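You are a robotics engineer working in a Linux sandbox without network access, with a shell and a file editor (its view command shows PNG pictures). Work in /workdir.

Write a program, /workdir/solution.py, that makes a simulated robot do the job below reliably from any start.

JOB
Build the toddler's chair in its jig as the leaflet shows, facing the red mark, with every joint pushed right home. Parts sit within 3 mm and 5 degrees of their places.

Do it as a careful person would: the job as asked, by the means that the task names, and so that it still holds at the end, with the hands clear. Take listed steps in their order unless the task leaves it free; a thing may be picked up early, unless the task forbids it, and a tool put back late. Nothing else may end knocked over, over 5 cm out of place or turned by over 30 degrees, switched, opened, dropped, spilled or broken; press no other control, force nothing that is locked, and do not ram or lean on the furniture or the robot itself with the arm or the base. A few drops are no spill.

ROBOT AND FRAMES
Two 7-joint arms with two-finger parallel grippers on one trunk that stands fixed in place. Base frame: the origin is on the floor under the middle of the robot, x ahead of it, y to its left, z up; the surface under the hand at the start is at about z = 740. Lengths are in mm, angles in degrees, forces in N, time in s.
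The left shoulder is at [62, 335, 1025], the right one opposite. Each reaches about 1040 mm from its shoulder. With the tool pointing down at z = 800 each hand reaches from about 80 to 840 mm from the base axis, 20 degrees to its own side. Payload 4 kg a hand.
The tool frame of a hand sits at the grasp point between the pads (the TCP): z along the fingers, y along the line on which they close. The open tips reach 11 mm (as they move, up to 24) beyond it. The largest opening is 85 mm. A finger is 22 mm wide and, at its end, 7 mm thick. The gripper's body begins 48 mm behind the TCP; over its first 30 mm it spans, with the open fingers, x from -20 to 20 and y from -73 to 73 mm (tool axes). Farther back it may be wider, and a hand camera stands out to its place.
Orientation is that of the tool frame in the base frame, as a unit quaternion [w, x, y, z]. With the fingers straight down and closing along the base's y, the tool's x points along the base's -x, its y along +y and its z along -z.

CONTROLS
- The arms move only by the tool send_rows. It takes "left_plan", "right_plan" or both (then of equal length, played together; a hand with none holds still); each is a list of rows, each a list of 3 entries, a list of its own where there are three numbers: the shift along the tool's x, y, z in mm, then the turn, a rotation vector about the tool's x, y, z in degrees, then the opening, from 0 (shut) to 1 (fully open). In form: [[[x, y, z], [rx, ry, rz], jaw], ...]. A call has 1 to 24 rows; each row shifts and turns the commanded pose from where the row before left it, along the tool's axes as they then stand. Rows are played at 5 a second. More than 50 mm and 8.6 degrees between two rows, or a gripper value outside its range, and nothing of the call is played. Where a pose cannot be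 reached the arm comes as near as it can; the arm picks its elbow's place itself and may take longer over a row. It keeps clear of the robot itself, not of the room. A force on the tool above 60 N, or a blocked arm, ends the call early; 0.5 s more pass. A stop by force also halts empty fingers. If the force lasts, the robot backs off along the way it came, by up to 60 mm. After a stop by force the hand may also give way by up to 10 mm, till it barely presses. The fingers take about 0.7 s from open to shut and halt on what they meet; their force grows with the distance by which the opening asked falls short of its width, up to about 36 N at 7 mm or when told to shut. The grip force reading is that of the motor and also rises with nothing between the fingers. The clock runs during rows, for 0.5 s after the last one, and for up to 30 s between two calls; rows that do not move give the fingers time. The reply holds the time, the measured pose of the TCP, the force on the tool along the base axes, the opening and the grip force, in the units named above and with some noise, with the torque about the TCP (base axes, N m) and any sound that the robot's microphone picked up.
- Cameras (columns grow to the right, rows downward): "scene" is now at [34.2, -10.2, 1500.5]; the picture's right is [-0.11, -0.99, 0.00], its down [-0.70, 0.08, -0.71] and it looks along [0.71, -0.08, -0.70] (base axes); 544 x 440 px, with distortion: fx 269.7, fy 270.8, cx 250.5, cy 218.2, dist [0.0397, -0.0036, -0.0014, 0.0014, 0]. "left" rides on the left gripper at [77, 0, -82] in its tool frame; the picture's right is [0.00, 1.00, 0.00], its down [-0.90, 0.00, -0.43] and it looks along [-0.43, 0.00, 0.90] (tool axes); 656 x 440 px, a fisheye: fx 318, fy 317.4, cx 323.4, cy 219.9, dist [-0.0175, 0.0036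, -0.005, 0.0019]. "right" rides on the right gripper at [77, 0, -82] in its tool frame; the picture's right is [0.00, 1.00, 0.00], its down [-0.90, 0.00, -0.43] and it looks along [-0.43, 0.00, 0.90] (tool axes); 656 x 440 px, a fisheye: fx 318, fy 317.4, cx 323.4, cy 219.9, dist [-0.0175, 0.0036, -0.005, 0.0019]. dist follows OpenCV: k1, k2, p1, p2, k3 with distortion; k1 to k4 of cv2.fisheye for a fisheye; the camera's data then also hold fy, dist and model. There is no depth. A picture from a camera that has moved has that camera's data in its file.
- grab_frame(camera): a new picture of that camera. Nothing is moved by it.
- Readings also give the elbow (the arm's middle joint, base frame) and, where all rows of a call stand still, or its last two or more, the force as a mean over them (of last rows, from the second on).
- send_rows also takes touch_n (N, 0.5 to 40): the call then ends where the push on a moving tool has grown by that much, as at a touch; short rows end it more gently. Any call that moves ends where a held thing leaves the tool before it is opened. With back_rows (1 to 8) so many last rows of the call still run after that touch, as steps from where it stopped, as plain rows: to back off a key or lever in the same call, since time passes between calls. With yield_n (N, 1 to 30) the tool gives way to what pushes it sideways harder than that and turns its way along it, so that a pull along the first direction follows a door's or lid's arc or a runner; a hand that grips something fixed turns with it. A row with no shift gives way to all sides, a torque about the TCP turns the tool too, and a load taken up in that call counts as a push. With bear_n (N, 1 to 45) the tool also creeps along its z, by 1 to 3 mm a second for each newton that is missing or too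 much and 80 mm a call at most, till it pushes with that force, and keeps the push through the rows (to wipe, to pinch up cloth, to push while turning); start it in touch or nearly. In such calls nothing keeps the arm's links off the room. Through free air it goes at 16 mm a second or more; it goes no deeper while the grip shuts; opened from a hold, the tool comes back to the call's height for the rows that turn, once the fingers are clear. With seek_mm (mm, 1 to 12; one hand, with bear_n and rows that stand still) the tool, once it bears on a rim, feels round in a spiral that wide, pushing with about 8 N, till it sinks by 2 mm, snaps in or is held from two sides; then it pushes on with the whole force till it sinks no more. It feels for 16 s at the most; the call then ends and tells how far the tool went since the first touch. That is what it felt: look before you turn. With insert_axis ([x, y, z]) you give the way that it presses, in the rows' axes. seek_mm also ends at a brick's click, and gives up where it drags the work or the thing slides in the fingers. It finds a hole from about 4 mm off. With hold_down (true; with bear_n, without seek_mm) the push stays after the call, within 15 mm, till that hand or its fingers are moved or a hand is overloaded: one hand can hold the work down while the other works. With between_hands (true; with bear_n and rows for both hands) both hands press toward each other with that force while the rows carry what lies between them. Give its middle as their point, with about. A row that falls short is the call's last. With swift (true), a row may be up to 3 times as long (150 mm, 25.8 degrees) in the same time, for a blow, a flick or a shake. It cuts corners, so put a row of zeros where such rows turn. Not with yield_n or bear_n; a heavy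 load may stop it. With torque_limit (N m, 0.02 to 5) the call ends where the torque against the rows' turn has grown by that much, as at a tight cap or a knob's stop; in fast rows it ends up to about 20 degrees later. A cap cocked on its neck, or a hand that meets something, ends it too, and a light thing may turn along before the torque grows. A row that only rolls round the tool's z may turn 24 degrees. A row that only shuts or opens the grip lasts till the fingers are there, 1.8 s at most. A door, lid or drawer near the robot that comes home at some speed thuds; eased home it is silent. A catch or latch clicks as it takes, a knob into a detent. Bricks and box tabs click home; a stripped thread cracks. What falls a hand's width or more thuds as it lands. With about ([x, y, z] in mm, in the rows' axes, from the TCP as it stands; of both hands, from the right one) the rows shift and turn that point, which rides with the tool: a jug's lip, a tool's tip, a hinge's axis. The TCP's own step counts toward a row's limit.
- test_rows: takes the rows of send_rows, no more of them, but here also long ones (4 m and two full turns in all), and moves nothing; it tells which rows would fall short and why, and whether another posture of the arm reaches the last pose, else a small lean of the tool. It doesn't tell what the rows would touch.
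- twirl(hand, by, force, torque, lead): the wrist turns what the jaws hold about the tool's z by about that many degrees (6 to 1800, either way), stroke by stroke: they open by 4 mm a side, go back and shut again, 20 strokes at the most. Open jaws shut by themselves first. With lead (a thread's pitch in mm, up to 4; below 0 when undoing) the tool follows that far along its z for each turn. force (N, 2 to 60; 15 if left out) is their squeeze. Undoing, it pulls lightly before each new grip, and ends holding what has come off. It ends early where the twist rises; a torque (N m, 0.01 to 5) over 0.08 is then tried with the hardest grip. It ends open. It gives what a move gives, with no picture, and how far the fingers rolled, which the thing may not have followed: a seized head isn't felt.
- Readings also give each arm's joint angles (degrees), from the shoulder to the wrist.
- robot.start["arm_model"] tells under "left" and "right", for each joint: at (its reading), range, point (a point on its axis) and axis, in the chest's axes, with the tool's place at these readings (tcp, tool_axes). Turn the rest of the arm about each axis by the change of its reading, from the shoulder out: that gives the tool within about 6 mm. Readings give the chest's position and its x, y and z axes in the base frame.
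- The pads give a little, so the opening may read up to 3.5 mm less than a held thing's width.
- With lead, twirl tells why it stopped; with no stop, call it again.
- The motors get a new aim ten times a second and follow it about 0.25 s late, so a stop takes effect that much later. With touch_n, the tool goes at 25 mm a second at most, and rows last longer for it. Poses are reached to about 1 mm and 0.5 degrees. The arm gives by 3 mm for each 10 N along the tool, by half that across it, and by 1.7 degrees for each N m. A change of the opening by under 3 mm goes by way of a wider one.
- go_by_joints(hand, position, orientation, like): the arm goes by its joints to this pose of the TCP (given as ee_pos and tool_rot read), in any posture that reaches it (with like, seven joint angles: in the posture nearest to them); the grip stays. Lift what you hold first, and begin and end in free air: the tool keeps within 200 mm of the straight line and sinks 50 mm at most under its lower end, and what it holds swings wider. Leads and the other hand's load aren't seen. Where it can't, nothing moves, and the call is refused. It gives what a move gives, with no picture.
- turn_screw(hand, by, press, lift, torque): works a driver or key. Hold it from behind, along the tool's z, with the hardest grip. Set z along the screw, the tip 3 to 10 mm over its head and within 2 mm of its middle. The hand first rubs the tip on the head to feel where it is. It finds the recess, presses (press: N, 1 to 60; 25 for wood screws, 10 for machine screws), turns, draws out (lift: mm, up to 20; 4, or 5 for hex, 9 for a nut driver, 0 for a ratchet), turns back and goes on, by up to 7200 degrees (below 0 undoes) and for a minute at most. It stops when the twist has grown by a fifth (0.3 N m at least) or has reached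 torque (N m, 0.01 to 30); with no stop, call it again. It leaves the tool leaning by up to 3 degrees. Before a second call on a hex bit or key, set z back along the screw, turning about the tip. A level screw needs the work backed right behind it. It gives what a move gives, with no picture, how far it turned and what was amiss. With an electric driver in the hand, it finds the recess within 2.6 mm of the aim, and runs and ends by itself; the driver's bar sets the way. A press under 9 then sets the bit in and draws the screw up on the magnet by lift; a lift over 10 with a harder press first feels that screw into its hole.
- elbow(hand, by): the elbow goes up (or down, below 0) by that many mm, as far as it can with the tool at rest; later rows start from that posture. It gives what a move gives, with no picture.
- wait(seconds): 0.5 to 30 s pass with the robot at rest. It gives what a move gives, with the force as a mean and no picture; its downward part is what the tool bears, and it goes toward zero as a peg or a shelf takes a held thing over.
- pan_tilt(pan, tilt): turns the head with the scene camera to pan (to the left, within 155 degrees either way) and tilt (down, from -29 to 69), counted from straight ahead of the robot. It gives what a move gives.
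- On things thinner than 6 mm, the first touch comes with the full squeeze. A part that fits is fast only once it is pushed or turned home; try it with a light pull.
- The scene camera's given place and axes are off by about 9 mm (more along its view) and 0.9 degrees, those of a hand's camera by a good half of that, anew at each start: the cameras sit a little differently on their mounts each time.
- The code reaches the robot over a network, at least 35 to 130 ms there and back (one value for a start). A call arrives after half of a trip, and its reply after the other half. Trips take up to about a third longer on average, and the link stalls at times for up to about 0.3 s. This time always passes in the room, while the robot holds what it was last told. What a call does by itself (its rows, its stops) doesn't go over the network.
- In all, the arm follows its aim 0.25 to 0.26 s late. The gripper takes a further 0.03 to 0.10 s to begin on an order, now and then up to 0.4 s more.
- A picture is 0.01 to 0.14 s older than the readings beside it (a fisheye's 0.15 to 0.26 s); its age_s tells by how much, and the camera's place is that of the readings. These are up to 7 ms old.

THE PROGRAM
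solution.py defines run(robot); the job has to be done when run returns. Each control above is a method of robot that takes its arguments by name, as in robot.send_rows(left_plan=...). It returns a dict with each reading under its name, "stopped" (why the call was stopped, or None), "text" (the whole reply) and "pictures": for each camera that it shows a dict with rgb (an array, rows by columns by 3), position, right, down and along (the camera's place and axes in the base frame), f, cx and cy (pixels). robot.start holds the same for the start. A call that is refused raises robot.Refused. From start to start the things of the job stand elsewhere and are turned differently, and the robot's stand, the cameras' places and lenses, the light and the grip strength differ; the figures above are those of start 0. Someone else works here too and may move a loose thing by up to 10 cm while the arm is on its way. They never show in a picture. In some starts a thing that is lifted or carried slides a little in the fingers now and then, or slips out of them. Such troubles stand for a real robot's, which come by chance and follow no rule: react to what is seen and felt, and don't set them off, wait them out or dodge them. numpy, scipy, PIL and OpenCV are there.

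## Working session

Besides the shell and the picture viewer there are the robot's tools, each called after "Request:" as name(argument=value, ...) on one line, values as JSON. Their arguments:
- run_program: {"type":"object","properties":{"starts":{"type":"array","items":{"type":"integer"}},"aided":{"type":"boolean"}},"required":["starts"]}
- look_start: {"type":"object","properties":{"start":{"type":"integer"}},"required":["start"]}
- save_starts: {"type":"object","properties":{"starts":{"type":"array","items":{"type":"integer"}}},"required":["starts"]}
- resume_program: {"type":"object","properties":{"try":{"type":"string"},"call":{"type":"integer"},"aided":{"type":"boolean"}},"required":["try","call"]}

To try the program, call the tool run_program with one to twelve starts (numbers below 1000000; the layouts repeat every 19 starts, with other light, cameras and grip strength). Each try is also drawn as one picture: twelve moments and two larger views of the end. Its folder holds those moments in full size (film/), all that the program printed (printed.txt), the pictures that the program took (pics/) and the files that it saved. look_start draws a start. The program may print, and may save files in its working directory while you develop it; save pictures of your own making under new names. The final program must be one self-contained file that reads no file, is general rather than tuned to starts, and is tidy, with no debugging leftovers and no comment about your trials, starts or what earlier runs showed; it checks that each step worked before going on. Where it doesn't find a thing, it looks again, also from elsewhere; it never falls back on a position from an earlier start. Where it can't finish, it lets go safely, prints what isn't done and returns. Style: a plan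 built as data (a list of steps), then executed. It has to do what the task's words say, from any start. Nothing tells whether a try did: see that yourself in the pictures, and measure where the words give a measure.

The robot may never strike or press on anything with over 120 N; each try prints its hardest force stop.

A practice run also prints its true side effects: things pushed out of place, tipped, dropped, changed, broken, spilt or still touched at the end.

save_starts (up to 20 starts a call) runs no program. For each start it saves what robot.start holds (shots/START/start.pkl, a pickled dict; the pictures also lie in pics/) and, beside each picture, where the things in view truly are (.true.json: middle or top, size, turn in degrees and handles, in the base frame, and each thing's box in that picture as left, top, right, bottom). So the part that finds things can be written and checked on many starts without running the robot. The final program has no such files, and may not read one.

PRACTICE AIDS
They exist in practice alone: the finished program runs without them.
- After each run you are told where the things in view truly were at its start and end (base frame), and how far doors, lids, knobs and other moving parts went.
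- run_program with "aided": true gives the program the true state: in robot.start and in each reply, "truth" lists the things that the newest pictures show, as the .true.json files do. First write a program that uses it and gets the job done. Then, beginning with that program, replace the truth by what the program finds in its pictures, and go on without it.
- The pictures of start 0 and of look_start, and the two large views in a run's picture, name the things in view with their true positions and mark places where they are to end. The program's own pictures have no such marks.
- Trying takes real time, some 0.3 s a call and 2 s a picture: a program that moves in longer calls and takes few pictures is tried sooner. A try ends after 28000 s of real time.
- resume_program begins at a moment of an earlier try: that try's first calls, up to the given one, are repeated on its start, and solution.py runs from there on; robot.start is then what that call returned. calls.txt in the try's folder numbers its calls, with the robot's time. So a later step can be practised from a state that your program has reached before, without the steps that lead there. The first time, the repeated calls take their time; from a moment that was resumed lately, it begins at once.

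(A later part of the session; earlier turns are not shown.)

```bash
cd /workdir; cat src/h_grasp.py
```

```text
# ---------------------------------------------------------------------------- choosing grasps

ACROSS = {"x": turn(z=90), "y": np.eye(4), "z": turn(x=90)}

# For each kind: the axes across which it is gripped and its width there; then, each with its cost,
# the spots along its x, those along its z, and how far the pads reach past the spot.
RAIL_HOLDS = [("y", 18, {0: 0, 25: 2, 50: 6}, {17: 0}, {12: 0, 4: 2, -4: 4}),
              ("z", 34, {0: 0, 58: 7}, {17: 0}, {5: 0, 0: 2})]
HOLDS = {
    "leg": [("xy", 38, {0: 0}, {102: 0, 120: 2, 65: 3, 28: 3}, {14: 0, -4: 4})],
    "plain rail": RAIL_HOLDS,
    "pinned rail": RAIL_HOLDS,
    "board": [("y", 56, {0: 0, 15: 3, 35: 8, 65: 16}, {8: 0}, {5: 0, 1: 1.5}),
              ("z", 16, {65: 4}, {8: 0}, {-4: 0})],
    "peg": [("xy", 12, {0: 0}, {39: 0, 15: 0, 47: 2, 7: 2}, {8: 0, 3: 1}),
            ("z", 54, {0: 8}, {27: 0}, {4: 0})],
    "post": [("xy", 28, {0: 0}, {152: 0, 110: 3, 75: 6}, {10: 0, -2: 4})],
    "slat": [("y", 8, {0: 0, 12: 1, 24: 2, 36: 4}, {19: 0}, {12: 0, 2: 2}),
             ("z", 24, {0: 0, 20: 2, 40: 4}, {19: 0}, {3: 0, 1: 2, -2: 6})],
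    "top rail": [("y", 24, {0: 0, 20: 1, 40: 4}, {26: 0}, {16: 0, 2: 2}),
                 ("z", 52, {0: 0, 20: 3}, {26: 0}, {8: 0, 0: 2})],
}
LEAST_GAP = 1.0
ASIDE, OFFER, SHOVE, DRAG = "aside", "offer", "shove", "drag"


@dataclass(eq=False)
class Step:
    """One part to be set in one place."""
    name: str
    kind: str
    place: np.ndarray   # in the plan: from the middle of the jig's plate
    depth: float        # how far the part sinks from meeting its joint till it is home
    early: float = 0.0  # how far short of home the fingers may let go where they have no room

    def in_jig(self, jig):
        return replace(self, place=jig.pose @ shift(z=PLATE) @ self.place)

    def alike(self):
        """This step with the part turned in each way that makes no difference."""
        return [replace(self, place=self.place @ symmetry) for symmetry in symmetries(self.kind)]


@dataclass(eq=False)
class Approach:
    """The hand looks from lookout, swings to entry, goes straight to tool and leaves by exit."""
    lookout: Stance
    entry: Stance
    tool: np.ndarray
    exit: np.ndarray
    opening: float
    cost: float


@dataclass(eq=False)
class Carry:
    """One hand takes one part to the place of a step."""
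    hand: Hand
    body: Body
    grasp: Grasp
    skew: tuple
    pick: Approach
    step: Step
    put: Approach


@functools.cache
def grasps_of(kind):
    """All the grasps that HOLDS allows on a kind of part, at every pitch of the fingers."""
    grasps = []
    for axes, width, along_x, along_z, bites in HOLDS[kind]:
        probes = probes_of(hand_shape(width - 8))
        behind_pads = probes[probes[:, 2] < finger_reach(width) - 47]
        along_x = {sign * x: cost for x, cost in along_x.items() for sign in (1, -1)}
        pitches = np.arange(0, 360, 7.5)
        for axis, x, z, bite, pitch, flip in itertools.product(axes, along_x, along_z, bites, pitches, (0, 180)):
            skew = np.radians(abs((pitch + 45) % 90 - 45))
            tip = (bite - 11 * np.sin(skew)) / np.cos(skew)
            pose = shift(x, 0, z) @ ACROSS[axis] @ turn(y=pitch) @ turn(z=flip) @ shift(z=tip - finger_reach(width))
            if SHAPES[kind].distance(apply(pose, behind_pads)).min() > 0:
                grasps.append(Grasp(pose, width, along_x[x] + along_z[z] + bites[bite]))
    return grasps


def shoves(body, middle, direction):
    """Grasps that set the finger tips just before the rack or a slat in it, to shove along a line through middle."""
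    square = heading_of(body.pose[:3, 1] * np.sign(body.pose[0, 1]))
    stances = [(46, 0)] + [(0, heading) for heading in (20, -20, 40, -40, 55, -55, 90, -90)]
    slants = (35, 25, 45, 55, 15) if body.kind == "slat" else (55, 45, 35, 0)
    for (width, heading), slant, flip in itertools.product(stances, slants, (90, 270)):
        tool = turn(z=square + heading - 90) @ turn(x=slant) @ turn(z=flip) @ DOWN
        fingers = apply(tool, probes_of(finger_shape(width + 14, 1.5)))
        spot = middle - fingers[fingers[:, 2] < fingers[:, 2].min() + 0.1].mean(0) - 170 * direction
        for _ in range(12):
            spot += direction * (gap_to(fingers + spot, [body], 60) - 3)
        if gap_to(fingers[fingers[:, 2] < fingers[:, 2].min() + 25] + spot, [body], 5) < 4:
            yield Grasp(shift(*spot) @ tool, width)


def presses(hand, body, spot, slants, headings, yaws):
    """Tool poses whose shut finger tips touch a body's top over a spot; at heading 0 they lean toward the shoulder."""
    column = spot + np.outer(np.arange(-60, 120, 0.25), UP)
    inward = turn(z=heading_of(shoulder_of(hand.side) - spot))
    for top, slant, heading, yaw in itertools.product(column[body.distance(column) < 0][-1:], slants, headings, yaws):
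        tool = inward @ turn(z=heading) @ turn(y=slant) @ turn(z=yaw) @ DOWN
        tips = apply(tool, box(11, 7, (finger_reach(0),) * 2))
        lowest = tips[tips[:, 2] < tips[:, 2].min() + 2]
        yield shift(*top - [*lowest.mean(0)[:2], tips[:, 2].min()]) @ tool


def symmetries(kind):
    """The turns that leave a part as it was."""
    yaws = {"leg": (0,), "post": (0,), "peg": (0, 90, 180, 270)}.get(kind, (0, 180))
    turns = [turn(z=yaw) for yaw in yaws]
    if kind in ("plain rail", "board", "slat", "peg"):
        turns += [pose @ shift(z=SHAPES[kind].high[2]) @ turn(x=180) for pose in turns]
    return turns


def slant_of(tool):
    """The angle between the fingers and straight down."""
    return 180 - lean_of(tool)


def way_out(hand, tool, body, opening, bodies):
    """The pose straight back from tool where the fingers are clear of body, and the least gap so far."""
    probes, between = probes_of(hand_shape(round(opening))), probes_of(finger_shape(0))
    upward = [unit(UP - tool[2, 1] * tool[:3, 1])] if abs(tool[2, 1]) < 0.7 else []
    for direction in upward + [-tool[:3, 2]]:
        gap = 15.0
        for distance in range(0, 110, 6):
            pose = shift(*direction * distance) @ tool
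            gap = hand.room.gap(apply(pose, probes), bodies, gap)
            if gap < LEAST_GAP or gap_to(apply(pose, probes), [body], 5) < LEAST_GAP:
                break
            if gap_to(apply(pose, between), [body], 15) > 10:
                if hand.stance(pose):
                    return pose, gap
                break
    return None, 0.0


def stance_near(hand, tool, bodies):
    """A stance at the tool pose, drawn toward the shoulder or the wrist as far as reach and room demand."""
    inward, back = unit((shoulder_of(hand.side) - tool[:3, 3]) * [1, 1, 0]), tool[:3, 2] * [-1, -1, 0]
    for offset in (0 * inward, 20 * inward, 40 * inward, 50 * back, 70 * inward, 100 * back):
        stance = hand.stance(shift(*offset) @ tool)
        if stance and hand.room.gap(apply(stance.tool, probes_of(hand_shape(85))), bodies, 10) > 8:
            return stance
    return None


def approach(hand, lookout, entry, tool, leave, opening, gap, bodies):
    """The approach by these poses, if the arm can take them all in one posture."""
    stances = [stance_near(hand, lookout, bodies), *map(hand.stance, (entry, tool, leave))]
    if not all(stances):
        return None
    joints = np.array([stance.joints for stance in stances])
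    if np.ptp(joints, axis=0).max() > 60 or min(hand.arm_gap(q, bodies, hand.other.rest) for q in joints) < 10:
        return None
    strain = max(0.0, (abs(joints) - JOINT_LIMITS).max() + 10) + max(0.0, 28 - joints[1:, 3].min())
    return Approach(stances[0], stances[1], tool, leave, opening, 8 / (gap + 1) + strain / 8)


def pick_approach(hand, body, grasp, skew):
    """With a skew, a roll and a yaw, the fingers close aslant, and the part rights itself between them."""
    square = body.pose @ grasp.pose
    spot, axis = apply(square, [0, 0, 15]), unit(square[[1, 0, 2], 1] * [1, -1, 0])
    tool = shift(*spot) @ turn(z=skew[1]) @ turn(*skew[0] * axis) @ shift(*-spot) @ square
    pads = apply(tool, box(8, grasp.width / 2 - 3, (finger_reach(grasp.width + 20) - 4, 0))).reshape(2, 2, 2, 3)
    if skew[0] and not (body.distance(pads) < 0).any((0, 2)).all() or not hand.stance(tool):
        return None
    bodies = hand.room.besides(body)
    for spare, cost in ((14, 0), (7, 3)):
        opening = float(np.clip(grasp.width + spare + 0.5 * norm(skew), 0, 85))
        entry, gap = way_out(hand, tool, body, opening, bodies)
        if entry is not None:
            rise = max(40.0, TABLE_Z + LEG_HEIGHT + 45 - entry[2, 3])
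            lifted = shift(z=TENON + 12 if body.kind == "post" else 42) @ tool
            way = approach(hand, shift(z=rise) @ entry, entry, tool, lifted, opening, gap, bodies)
            missed = sum(max(offset_of(tool, miss)) < 20 for miss in hand.room.misses)
            return way and replace(way, cost=way.cost + cost + 8 * missed)
    return None


def put_approach(hand, step, grasp, bodies):
    """The approach that takes a part so held as near to home as the hand has room to go."""
    home, opening = step.place @ grasp.pose, grasp.width + 6
    entry = shift(z=step.depth + 6) @ home
    if not hand.stance(entry):
        return None
    probes = apply(home, probes_of(hand_shape(round(opening))))
    early, gap = None, 15.0
    for height in np.linspace(step.depth + 6, 0, 23):
        here = hand.room.gap(probes + height * UP, bodies, gap)
        if here < (3 if step.kind == "slat" else LEAST_GAP):
            break
        early, gap = height, here
    if early is None or early > step.early:
        return None
    tool = shift(z=early) @ home
    leave, _ = way_out(hand, tool, part(step.kind, shift(z=early) @ step.place), opening, bodies)
    if leave is None:
        return None
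    if abs(tool[2, 1]) < 0.7 and entry[2, 3] > leave[2, 3]:
        leave = entry
    # A peg comes by way of the seat's middle, from where it cannot fall off the table.
    by = (hand.room.jig.middle - step.place[:3, 3]) * [1, 0.6, 0] * (step.kind == "peg" and step.name != ASIDE)
    way = approach(hand, shift(*by + 30 * UP) @ entry, entry, tool, leave, opening, gap, bodies)
    return way and replace(way, cost=way.cost + slant_of(tool) / 10 + early / 6)


def passes_by(kind, grasp, other):
    """Whether a hand can come straight to its grasp on a part that the other hand holds."""
    holder, body = Body("hand", hand_shape(round(other.width)), other.pose), part(kind, np.eye(4))
    probes = probes_of(hand_shape(round(grasp.width + 14)))
    way = (apply(grasp.pose @ shift(z=-back), probes) for back in range(0, 130, 12))
    return all(gap_to(points, [holder], 15) > 12 and gap_to(points, [body], 5) > 3 for points in way)


def meeting(giver, body, given, taken):
    """The approaches of both hands to a place in the air where one takes a part from the other, or None."""
    room, (x, y, _) = giver.room, giver.room.jig.middle
    wrists = [apply(grasp.pose, [0, 0, -WRIST_TO_TCP]) - body.shape.middle for grasp in (given, taken)]
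    left, ahead = giver.side * unit(wrists[0] - wrists[1]), giver.side * unit(np.cross(*wrists))
    between = shift(*body.shape.middle)
    between[:3, :3] = np.column_stack([ahead, left, np.cross(ahead, left)])
    bodies, aside = room.besides(body), 270 * np.sign(body.middle[1] - y)
    spots = itertools.product((x - 40, x + 60), (y + aside, y - aside, y), TABLE_Z + np.array([170, 260, 380]))
    for spot, pitch, roll, yaw in itertools.product(spots, (-15, -40, 10), (0, -25, 25), (0, -35, 35)):
        place = shift(*spot) @ turn(z=yaw) @ turn(x=roll) @ turn(y=pitch) @ inverse(between)
        ways = []
        for hand, grasp in ((giver, given), (giver.other, taken)):
            tool, back = place @ grasp.pose, place @ grasp.pose @ shift(z=-130)
            points = np.vstack([apply(tool, probes_of(hand_shape(85))), apply(place, body.shape.corners)])
            if hand.stance(tool) and room.gap(points, bodies) > 30:
                ways.append(approach(hand, back, back, tool, back, grasp.width + 14, 15, bodies))
        if len(ways) == 2 and all(ways):
            if all(hand.arm_gap(own.entry.joints, bodies, hand.other.stance(other.tool).joints) > 10
                   for hand, own, other in ((giver, *ways), (giver.other, *ways[::-1]))):
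                return ways
    return None


def free_places(room, body):
    """Places in the stand or on the table, easy to reach, where a part can be set down for a new grip."""
    others = room.besides(body)
    for holder, yaw in itertools.product(room.holders, (0, 90, 180, 270)):
        if holder.kind == body.kind and not any(holder.overlaps(other) for other in others if other in room.loose):
            depth = TABLE_Z + STAND_HEIGHT - holder.pose[2, 3]
            yield Step(ASIDE, body.kind, holder.pose @ turn(z=yaw), depth, depth - 18)
    attitudes = [] if body.kind in ("post", "peg") else [np.eye(4)]
    count = int(lean_of(body.pose) > 45) if body in room.loose and lean_of(body.pose) < 135 else None
    sides = [turn(x=90), turn(x=-90)] + ([turn(y=90), turn(y=-90)] if body.kind in SQUARE else [turn(x=180)])
    attitudes += sorted(sides, key=lambda side: -side[2, :3] @ body.pose[2, :3])[:count]
    bare, corner, (x, y, _) = np.ones((1800, 1100), np.uint8), np.array([200, -900]), room.jig.middle
    behind_chair = box((x, x + 500), (y - 120, y + 120), 0)
    for piece in [behind_chair, *pieces_of(others)]:
        cv2.fillConvexPoly(bare, cv2.convexHull(np.round(piece[:, :2] - corner).astype(np.int32)), 0)
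    clearance = cv2.distanceTransform(bare, cv2.DIST_L2, 3)
    spots = np.array([(x + dx, y + dy) for dx in range(-130, 200, 10) for dy in range(-540, 481, 10)])
    for attitude, yaw, side in itertools.product(attitudes, (90, 0, 180, 270, 45, 135, 225, 315), (1, -1)):
        pose = resting(body.kind, turn(z=yaw) @ attitude, TABLE_Z).pose
        outlines = spots[:, None] + apply(pose, body.shape.edge_points[::3])[:, :2]
        gaps = sample(clearance, outlines - corner).min(1) * (outlines[..., 0].min(1) > x - 155)
        handy = [500, 280 * side * np.sign(body.middle[1] - y)]
        best = np.argmax(np.where(gaps > 12, 8 * np.minimum(gaps, 55) - norm(spots - handy, axis=1), -np.inf))
        if gaps[best] > 12:
            yield Step(ASIDE, body.kind, shift(*spots[best]) @ pose, 4, 4)


def skews_of(body, daring):
    """The rolls and yaws by which the fingers may close askew on a part; only a narrow one is sure to right itself."""
    if abs(body.pose[2, 2]) < 0.99:
        return list(itertools.product(range(-30, 31, 10) if daring else (0,), (0, -25, 25)))
    most = {"post": 0, "peg": 0, "slat": 0, "leg": 10, "board": 15 if daring else 5}.get(body.kind, 35)
    return [(roll, 0) for roll in range(-most, most + 1, 5)]


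def lifts_freely(room, body):
    """Whether a part can be lifted without taking another one along."""
    points = apply(body.pose, probes_of(body.shape))
    others = [other for other in room.besides(body) if other.kind in HOLDS]
    gaps = [gap_to(points + z * UP, others, 0) for z in range(0, 48, 6)]
    return min(gaps) > gaps[0] - 3


def slides_freely(body, offset, others):
    points = apply(body.pose, probes_of(body.shape)) + 2 * UP
    gaps = [gap_to(points + share * offset, others, 5) for share in np.linspace(0, 1, 12)]
    return min(gaps) > min(gaps[0], 4) - 1.5


def is_borne(room, body):
    """Whether a part that was slid there lies safely on the table or on the middle of the seat."""
    nearest, _, height = apply(body.pose, body.shape.corners).min(0) - room.jig.pose[:3, 3]
    if abs(height - PLATE - SEAT) < 3:
        return norm((body.middle - room.jig.middle)[:2]) < 30
    return height < 45 and nearest > -150


def openness(room, body, others):
    """How easy it is for a hand to get at a part that lies there."""
    beyond, aside, _ = body.middle - room.jig.middle
    far_off = max(0.0, body.middle[0] - 650) + max(0.0, abs(aside) - 420)
    behind_chair = max(0.0, 220 - abs(aside)) if beyond > 0 else 0.0
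    return gap_to(apply(body.pose, probes_of(body.shape)), others, 60) - (far_off + behind_chair) / 3


def first(options):
    """The first of the options that is not None."""
    return next(filter(None, options), None)


@contextlib.contextmanager
def imagined(bodies, move):
    """Takes the bodies to be moved, for the time being."""
    poses = [body.pose for body in bodies]
    for body in bodies:
        body.pose = move @ body.pose
    try:
        yield
    finally:
        for body, pose in zip(bodies, poses):
            body.pose = pose


class Planner:
    """Chooses the hand, the part and the grasp for a step."""

    def __init__(self, room, daring=False):
        self.room, self.daring, self.picks = room, daring, {}
        self.put = functools.cache(lambda hand, step, grasp, body: put_approach(hand, step, grasp, room.besides(body)))

    def pick(self, hand, body, grasp, skew):
        key = hand, body.pose.tobytes(), grasp, skew
        if key not in self.picks:
            self.picks[key] = pick_approach(hand, body, grasp, skew)
        return self.picks[key]

    def grips(self, parts):
        """The ways in which a hand might take one of the parts, each with its cost."""
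        for body in (body for body in parts if lifts_freely(self.room, body)):
            for grasp, hand in itertools.product(grasps_of(body.kind), self.room.hands):
                slant = slant_of(body.pose @ grasp.pose)
                cost = grasp.cost + slant / 20 + max(0.0, -hand.side * body.middle[1]) / 100
                for roll, yaw in skews_of(body, self.daring) if slant < 80 else []:
                    yield cost + abs(roll) / 3 + abs(yaw) / 2, hand, body, grasp, (roll, yaw)

    def direct(self, step, parts):
        """The cheapest way for one hand to carry one of the parts to the step's place, or None."""
        slant_at = functools.cache(lambda same, grasp: slant_of(same.place @ grasp.pose))
        options = [(cost + slant_at(same, grasp) / 10, hand, body, grasp, skew, same)
                   for cost, hand, body, grasp, skew in self.grips(parts)
                   for same in step.alike if slant_at(same, grasp) < 95]
        best, least = None, np.inf
        for cost, hand, body, grasp, skew, same in by_cost(options):
            if cost + 2 > least:
                break
            pick = self.pick(hand, body, grasp, skew)
            put = pick and self.put(hand, same, grasp, body)
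            if put:
                total = cost + pick.cost + put.cost + abs(pick.lookout.joints - put.lookout.joints).max() / 120
                if total < least:
                    best, least = Carry(hand, body, grasp, skew, pick, same, put), total
        return best

    def take_over(self, step, giver, body, given):
        """How a hand offers a part so held, and the carry by which the other takes it to the step's place; or None."""
        options = [(grasp.cost + slant_of(same.place @ grasp.pose) / 10, grasp, same)
                   for grasp in grasps_of(step.kind) for same in step.alike if slant_of(same.place @ grasp.pose) < 50]
        for cost, grasp, same in by_cost(options):
            splayed = abs(grasp.pose[:3, 2] @ given.pose[:3, 2] + 0.2) < 0.75
            if splayed and passes_by(step.kind, grasp, given) and passes_by(step.kind, given, grasp):
                put = self.put(giver.other, same, grasp, body)
                if put and (ways := meeting(giver, body, given, grasp)):
                    offer, pick = replace(ways[0], cost=cost + put.cost), ways[1]
                    return offer, Carry(giver.other, body, grasp, (0, 0), pick, same, put)
        return None

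    def by_hand_over(self, step, parts):
        """The cheapest pick after which the other hand can take the part on to the step's place, or None."""
        take_over, options = functools.cache(functools.partial(self.take_over, step)), []
        for cost, hand, body, grasp, skew in by_cost(self.grips(parts)):
            if len(options) == 8 or take_over.cache_info().currsize == 150:
                break
            pick = self.pick(hand, body, grasp, skew)
            if pick and take_over(hand, body, grasp):
                offer = take_over(hand, body, grasp)[0]
                carry = Carry(hand, body, grasp, skew, pick, replace(step, name=OFFER), offer)
                options.append((cost + pick.cost + offer.cost, carry))
        return by_cost(options)[0][1] if options else None

    def slide(self, name, hand, body, pick, offset):
        """A carry in which the fingers go on from pick by offset and so move a body over the table, or None."""
        others, move = self.room.besides(*self.room.group_of(body)), shift(*offset)
        probes = apply(pick.tool, probes_of(hand_shape(round(pick.opening))))
        way = (share * offset + z * UP for share in np.linspace(1, 0, 12) for z in (0, 25))
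        if hand.stance(move @ pick.tool) and all(gap_to(probes + by, others, 5) > 2 for by in way):
            poses = (move @ pose for pose in (pick.lookout.tool, pick.entry.tool, pick.tool, pick.entry.tool))
            put = approach(hand, *poses, pick.opening, 10, others)
            if put and abs(put.entry.joints - pick.entry.joints).max() < 70:
                return Carry(hand, body, None, (0, 0), pick, Step(name, body.kind, move @ body.pose, 0), put)
        return None

    def shove_rack(self, offset):
        """A carry that shoves the rack over the table by offset, or None."""
        room, group = self.room, self.room.group_of(self.room.rack)
        whole, middle = joined(group), np.r_[room.rack.middle[:2], group[-1].middle[2] if group[1:] else TABLE_Z + 3]
        if slides_freely(whole, offset, room.besides(*group)):
            for grasp, hand in itertools.product(shoves(group[-1], middle, unit(offset)), room.hands):
                pick = pick_approach(hand, whole, grasp, (0, 0))
                if carry := pick and self.slide(SHOVE, hand, room.rack, pick, offset):
                    return carry
        return None

    def draw_near(self, step):
        """The shortest shove of the rack that brings all its slats well within reach for the step, or None.

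        A slat that is gripped aslant wedges in its slot, so the fingers have to reach it squarely.
        """
        rack = self.room.rack
        group = self.room.group_of(rack) if rack and step.kind == "slat" else []
        if len(group) < 2:
            return None
        inward = -rack.pose[:3, 1] * np.sign(rack.pose[0, 1])
        for spare, distance, veer in itertools.product((25, 5), range(40, 240, 20), (0, 8, -8, 16, -16)):
            offset = distance * apply(turn(z=veer), inward)
            carry = self.shove_rack(offset)
            with imagined(group, shift(*offset - spare * inward)):
                if carry and all(self.direct(step, [slat]) for slat in group[1:]):
                    return carry
        return None

    def by_stop(self, step, parts):
        """A carry to a place from where there is one to the step's place, or None."""
        for body in parts:
            for stop in free_places(self.room, body):
                carry = self.direct(stop, [body])
                with imagined([body], stop.place @ inverse(body.pose)):
                    if carry and self.direct(step, [body]):
                        return carry
        return None

    def set_aside(self, parts):
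        """A carry of one of the parts to a free place that was not used in this way before, or None."""
        for body in parts:
            for stop in free_places(self.room, body):
                if all(max(offset_of(stop.place, used)) > 30 for used in self.room.stops):
                    if carry := self.direct(stop, [body]):
                        self.room.stops.append(stop.place)
                        return carry
        return None

    def neighbours(self, parts):
        """The loose parts that lie on or close by one of these."""
        return [other for body, other in itertools.product(parts, self.room.loose)
                if other is not body and gap_to(apply(body.pose, probes_of(body.shape)), [other]) < 20]

    def drags(self, body, gain):
        """Carries that drag a lying part to places that are more open by gain, with the finger tips on its top."""
        room, others, whole = self.room, self.room.besides(body), joined([body])
        length = body.pose[:3, 2 * (body.kind in SQUARE)] * body.shape.radius
        offsets = [apply(turn(z=heading), [way, 0, 0]) for way in (50, 100, 160) for heading in range(0, 360, 10)]
        offsets = [offset for offset in offsets if is_borne(room, body.at(shift(*offset) @ body.pose))]
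        if not offsets or abs(unit(length)[2]) > 0.7:
            return
        picks = []
        for share, hand in itertools.product((0, 0.4, -0.4, 0.8, -0.8), room.hands):
            spot = body.middle + share * length
            for tool in presses(hand, body, spot, range(10, 80, 15), range(-90, 91, 30), range(0, 360, 90)):
                if pick := pick_approach(hand, whole, Grasp(shift(z=4) @ tool, -85), (0, 0)):
                    picks.append((pick.cost + 6 * abs(share) + slant_of(tool) / 15, hand, pick))
        costs = [norm(offset) / 20 - openness(room, whole.at(shift(*offset)), others) for offset in offsets]
        for cost, offset in by_cost(zip(costs, offsets)):
            if -cost > openness(room, whole, others) + gain and slides_freely(body, offset, others):
                if carry := first(self.slide(DRAG, hand, body, pick, offset) for _, hand, pick in by_cost(picks)):
                    yield carry

    def by_drag(self, parts, gain):
        """A drag of one of the parts, if possible to where a hand can grip it; or None."""
        drags = [carry for body in parts for carry in itertools.islice(self.drags(body, gain), 12)]
        for planner, carry in itertools.product((self, Planner(self.room, daring=True)), drags):
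            with imagined([carry.body], carry.step.place @ inverse(carry.body.pose)):
                if any(planner.pick(*grip) for _, *grip in planner.grips([carry.body])):
                    return carry
        return first(drags)

    def carry(self, step, parts):
        """The next carry on the way of one of the parts to the step's place, or None; the surer means come first."""
        daring = Planner(self.room, daring=True)
        return (self.direct(step, parts) or self.draw_near(step)
                or self.by_hand_over(step, parts) or self.by_stop(step, parts) or self.by_drag(parts, 10)
                or daring.direct(step, parts) or daring.by_hand_over(step, parts)
                or daring.set_aside(parts + self.neighbours(parts)) or self.by_drag(parts, -40))
```

```bash
cd /workdir; cat src/i_look.py src/k_plan.py
```

```text
# ---------------------------------------------------------------------------- looking round

# Views over the table: how far beyond the jig, how far to the hand's side of it, and the slant.
SURVEY = {"left": [(-90, 330, 0), (210, 330, -10), (290, 100, -20)],
          "right": [(-140, 0, 5), (-130, 330, 0), (100, 460, 0), (290, 380, -15), (290, 100, -15), (0, 170, 0)]}
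# Close views of the jig: how far before its middle, distance, heading and slant.
CLOSE_VIEWS = [(40, 250, 270, 35), (0, 260, 180, 0), (40, 230, 90, 25)]


def look_from(hand, tools):
    """A list with the view from the first of these tool poses that the hand can safely get to."""
    if not hand.other.load:
        hand.other.park()
    if hand.opening < 75:
        hand.park()
    for stance in filter(None, map(hand.stance, tools)):
        if hand.gap_at(stance.joints) > 15:
            with contextlib.suppress(Refused):
                hand.travel(stance)
                return [hand.look()]
    return []


def look_down(hand, x, y, slant=0.0, z=TABLE_Z + 20):
    """A list with a view of a spot from above, as near to that slant as reach and room allow."""
    tries = itertools.product((0, 50, 100), (380, 450, 320, 520), (0, -15, -30))
    return look_from(hand, (looking_at([x, y - np.sign(y) * inward, z], distance, 180, slant + more)
                            for inward, distance, more in tries))


def slanted_looks(target, headings, slants=(45, 30)):
    """Tool poses whose camera looks at a spot toward one of the headings, either way up."""
    for slant, distance, heading, over in itertools.product(slants, (300, 370, 440), headings, (180, 0)):
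        yield looking_at(target, distance, heading + over, -slant if over else slant)


def look_across(hand, target):
    """A list with a view of a spot from the side."""
    bearing = heading_of(target - shoulder_of(hand.side))
    return look_from(hand, slanted_looks(target, [bearing - hand.side * by for by in (30, 60, 0)]))


def look_at_face(hand, body, yaw):
    """A list with a view of one side of a leg or a post, at the height of its slots or its groove."""
    pose = body.pose @ turn(z=yaw)
    spot = apply(pose, [np.mean(MOUTHS[body.kind][0][:2], 0)])
    tools = slanted_looks(spot[0], heading_of(-pose[:3, 0]) + np.array([0, -30, 30, -55, 55]), (45, 32, 22))
    return look_from(hand, (tool for tool in tools
                            if not any(other.hides((tool @ CAMERA)[:3, 3], spot)[0] for other in hand.room.bodies)))


def look_over_table(room, centre):
    return [view for hand in room.hands[::-1] for beyond, aside, slant in SURVEY[hand.name]
            for view in look_down(hand, centre[0] + beyond, centre[1] + hand.side * aside, slant)]


def look_round(room, height):
    """Views of the chair from both sides, aimed at that height over the jig."""
    return [view for hand in room.hands for view in look_across(hand, room.jig.middle + height * UP)]


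def survey(room):
    """Finds the jig, calibrates the hand cameras on it, and finds the kit."""
    unseen = Shape([box((300, 1200), 800, (TABLE_Z, TABLE_Z + 220))], 500)
    room.bodies = [Body("unseen", unseen, np.eye(4))]
    views = [hand.view_of(room.robot.start["pictures"][hand.name]) for hand in room.hands]
    jig = find_jig(views) or find_jig(look_over_table(room, (550, 0)))
    if jig is None:
        raise Trouble("the jig is nowhere to be seen")
    for offset in ((0, 0), (60, 50)):
        views += look_over_table(room, jig.middle[:2] + offset)
        jig = calibrate(jig, views)
        kit = find_kit(views, jig)
        if len(kit) > sum(count for _, count, _ in KIT):
            break
    room.bodies = [jig, find_wall(views, jig), *kit]
    for hand in room.hands:
        for before, distance, heading, slant in CLOSE_VIEWS:
            spot, heading = jig.middle - [before, 0, 0], hand.side * heading
            views += look_from(hand, [looking_at(spot, distance + more, heading, slant) for more in (0, 40, 80)])
    jig.pose = calibrate(jig, views).pose
    for body in kit:
        body.pose = fit(body, views, [2, 2, 0, 0, 0, 2], room.besides(body)).pose
    room.jig, room.views = jig, views
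    room.loose = [body for body in kit if body.kind in HOLDS]
    room.holders = [body.at(body.pose) for body in kit if body.kind in ("post", "peg")]
    room.rack = next((body for body in kit if body.kind == "rack"), None)
    room.rack_home = room.rack and room.rack.pose
    note('survey', len(views), len(kit), jig.pose[:3, 3], [h.mount.error for h in room.hands], round(agreement(jig, views)[0], 2))


def still_there(body, views, others, least=0.35):
    """False if the views show that a body is not at or very near its known place."""
    share, amount = agreement(body, views, others)
    if share > least or amount < 60:
        return True
    return agreement(fit(body, views, [1.5, 1.5, 0.3, 3, 3, 1], others, (3, 2, 2)), views, others)[0] > least + 0.15


def which_way_round(hand, body, others):
    """The body or a lookalike of it; where the views at hand leave that open, its sides are looked at."""
    views = [view for view in hand.room.views if agreement(body, [view], others)[0] > 0.45]
    for looker, yaw in itertools.product((hand, hand.other), (0, 90, 180, 270)):
        if abs((body.pose @ turn(z=yaw))[2, 0]) < 0.8 and in_doubt(body, views, others):
            more = look_at_face(looker, body, yaw)
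            note('DOUBT', body.kind, yaw, len(more))
            views += more
            hand.room.views += more
    return identify(body, views, others, 0.4)


def review(hand, body):
    """Measures a part anew before it is gripped; if it or a neighbour has gone, that counts as lost."""
    room, view, others = hand.room, hand.look(), hand.room.besides(body)
    level = abs(body.pose[2, :3]).max() > 0.9999
    seen = fit(body, [view], [3, 3, 0, 0, 0, 3] if level else [1, 1, 0.2, 0.2, 0.2, 1], others)
    note('seen', off(seen.pose, body.pose), np.round(agreement(seen, [view], others), 2).tolist())
    if norm(seen.middle - body.middle) < 8:
        body.pose = seen.pose
    for other in room.loose:
        if norm(other.middle - body.middle) < 230 and not still_there(other, [view], room.besides(other)):
            note('NOT THERE', other.kind, other.middle, agreement(other, [view], room.besides(other)))
            room.lose(other)
    if not room.lost and len(lookalikes(body)) > 1:
        room.views.append(view)
        seen = which_way_round(hand, body, others)
        if seen.kind == body.kind:
            body.pose = seen.pose


def follow(room, holder, views, offset=(0, 0, 0)):
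    """Moves the rack or the stand, with its parts, to where the views show it, anywhere on the way to offset."""
    group = room.group_of(holder)
    others, whole = room.besides(*group), joined(group)
    guesses = [whole.at(shift(*guess)) for guess in np.linspace(offset, 0, int(norm(offset) / 20 + 1.9))]
    options = [whole] + [settle(guess, views, [12, 15, 0, 0, 0, 12], others, tries=800) for guess in guesses]
    options = [fit(option, views, [2, 2, 0, 0, 0, 2], others) for option in options]
    seen = max(options, key=lambda option: evidence(option, views, others))
    note('rack', holder.kind, off(seen.pose @ holder.pose, shift(*offset) @ holder.pose), np.round(agreement(seen, views, others), 2).tolist(), round(evidence(seen, views, others)), round(evidence(whole, views, others)))
    moved = holder is room.rack or max(offset_of(seen.pose @ holder.pose, holder.pose)) > 3
    if moved and evidence(seen, views, others) > 25:
        for body in group if holder is room.rack else group + room.holders:
            body.pose = seen.pose @ body.pose


def recover(room, views):
    """Finds in the views the lost parts, and any loose or lately built part that something has moved."""
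    latest = list(room.built.values())[-4:]
    doubted = [body for body in room.loose if not still_there(body, views, room.besides(body))]
    doubted += [body for body in latest if not still_there(body, views, room.besides(body), 0.25)]
    known = room.besides(*doubted)
    for body in room.lost + doubted:
        if body in doubted: note('NOT THERE', body.kind, body.middle, np.round(agreement(body, views, known), 2).tolist())
        stays = body in doubted and still_there(body, views, known)
        seen = None if stays else find_stray(body, views, known)
        if seen:
            note('FOUND', seen.kind, seen.middle, seen.middle - body.middle, 'lean', round(lean_of(seen.pose)), np.round(agreement(seen, views, known), 2).tolist(), truth_off(seen))
            room.remove(body)
            room.lay(seen)
            known.append(seen)
        elif stays or body in room.built.values():
            known.append(body)
        else:
            room.lose(body)
    room.views = views


def search(room):
    """Looks for the lost parts round where they last were, and then over the whole table."""
    x, y, _ = room.lost[0].middle + [60 * room.vain_searches, 0, 0]
    note('== search', room.lost[0].kind, room.lost[0].middle, state=state_of(room))
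    hand = room.hands[int(y > room.jig.middle[1])]
    views = [view for beyond, aside, slant in ((-40, 0, -25), (0, 130, 0), (40, 0, 15), (0, -130, 0))
             for view in look_down(hand, x + beyond, y + aside, slant)]
    for holder in (body for body in room.bodies if body.kind in ("rack", "stand")):
        follow(room, holder, views)
    recover(room, views)
    if room.lost:
        views = views + look_over_table(room, room.jig.middle + 50 * room.vain_searches) + look_round(room, 0)
        recover(room, views)
    room.vain_searches = (room.vain_searches + 1) * bool(room.lost)
    if room.lost:
        raise Stuck(f"a {room.lost[0].kind} is nowhere to be seen")


# ---------------------------------------------------------------------------- the plan

Chore = collections.namedtuple("Chore", "name action")

BACK, FRONT, LEFT, RIGHT = HALF_PITCH, -HALF_PITCH, HALF_PITCH, -HALF_PITCH
POST_FOOT = SEAT - TENON
SLAT_FEET = {name: GROOVE_FOOT + i * SLAT_HEIGHT for i, name in enumerate(("lowest", "middle", "highest"))}
# A step is given up after so many attempts; one that ends stuck counts as several.
MOST_ATTEMPTS, STUCK_ATTEMPTS = 40, 7


def at(x, y, z, heading):
    return shift(x, y, z) @ turn(z=heading)


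PLAN = [
    Chore("finding the kit", lambda room: start(room)),
    Step("back left leg", "leg", at(BACK, LEFT, 0, 180), SOCKET),
    Step("back right leg", "leg", at(BACK, RIGHT, 0, 90), SOCKET),
    Step("front left leg", "leg", at(FRONT, LEFT, 0, 270), SOCKET),
    Step("front right leg", "leg", at(FRONT, RIGHT, 0, 0), SOCKET),
    Step("back rail", "plain rail", at(BACK, 0, RAIL_FOOT, 90), RAIL_HEIGHT),
    Step("front rail", "plain rail", at(FRONT, 0, RAIL_FOOT, 90), RAIL_HEIGHT),
    Step("left rail", "pinned rail", at(0, LEFT, RAIL_FOOT, 0), RAIL_HEIGHT),
    Step("right rail", "pinned rail", at(0, RIGHT, RAIL_FOOT, 0), RAIL_HEIGHT),
    Step("rear middle board", "board", at(PIN_AT, 0, LEG_HEIGHT, 90), BOARD_HEIGHT, 11),
    Step("front middle board", "board", at(-PIN_AT, 0, LEG_HEIGHT, 90), BOARD_HEIGHT, 11),
    Step("back board", "board", at(BACK, 0, LEG_HEIGHT, 90), BOARD_HEIGHT, 15),
    Step("front board", "board", at(FRONT, 0, LEG_HEIGHT, 90), BOARD_HEIGHT, 15),
    Step("left peg", "peg", at(FRONT, LEFT, RAIL_FOOT, 0), SEAT - RAIL_FOOT, 30),
    Step("right peg", "peg", at(FRONT, RIGHT, RAIL_FOOT, 0), SEAT - RAIL_FOOT, 30),
    Step("left post", "post", at(BACK, LEFT, POST_FOOT, 270), TENON),
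    Step("right post", "post", at(BACK, RIGHT, POST_FOOT, 90), TENON),
    *(Step(f"{name} slat", "slat", at(BACK, 0, POST_FOOT + foot, 90), POST_HEIGHT - foot,
           min(POST_SHOULDER - foot - 20, 50)) for name, foot in SLAT_FEET.items()),
    Step("top rail", "top rail", at(BACK, 0, POST_FOOT + POST_SHOULDER, 90),
         POST_HEIGHT - POST_SHOULDER, 11),
    Chore("putting the rack back", put_rack_back),
    Chore("looking the chair over", check_chair),
]


def parts_of_plan(room):
    return [step.in_jig(room.jig) for step in PLAN if isinstance(step, Step)]


def still_to_do(room):
    return [step for step in PLAN if step.name not in room.built and step.name not in room.done]


def work_on(room, step):
    """Clears up after what went wrong before, or else does the step."""
    empty_hands(room)
    if room.lost:
        search(room)
        take_stock(room)
    elif isinstance(step, Chore):
        step.action(room)
        room.done.add(step.name)
    else:
        carry_out(room, step.in_jig(room.jig))


def withdraw(room):
    """Lets go of everything and takes both hands clear."""
    with contextlib.suppress(Trouble):
        empty_hands(room)
    for hand in room.hands:
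        with contextlib.suppress(Trouble):
            if hand.load:
                ease_down(hand)
            hand.park()


def run(robot):
    """Works on the first step that is not done, till all are or one has failed too often."""
    room, attempts = Room(robot), collections.Counter()
    while (steps := still_to_do(room)) and attempts[steps[0]] < MOST_ATTEMPTS:
        attempts[steps[0]] += 1
        try:
            work_on(room, steps[0])
        except Trouble as trouble:
            note(f"TROUBLE {steps[0].name}: {trouble}", room.readings.get('heard') or '')
            if isinstance(trouble, Stuck):
                attempts[steps[0]] += STUCK_ATTEMPTS
            if isinstance(trouble, Slipped):
                room.lose(dropped(trouble.body, room.bodies, 600))
    withdraw(room)
    print(f"Not done: {', '.join(step.name for step in steps)}." if steps else "The chair is built.")
```

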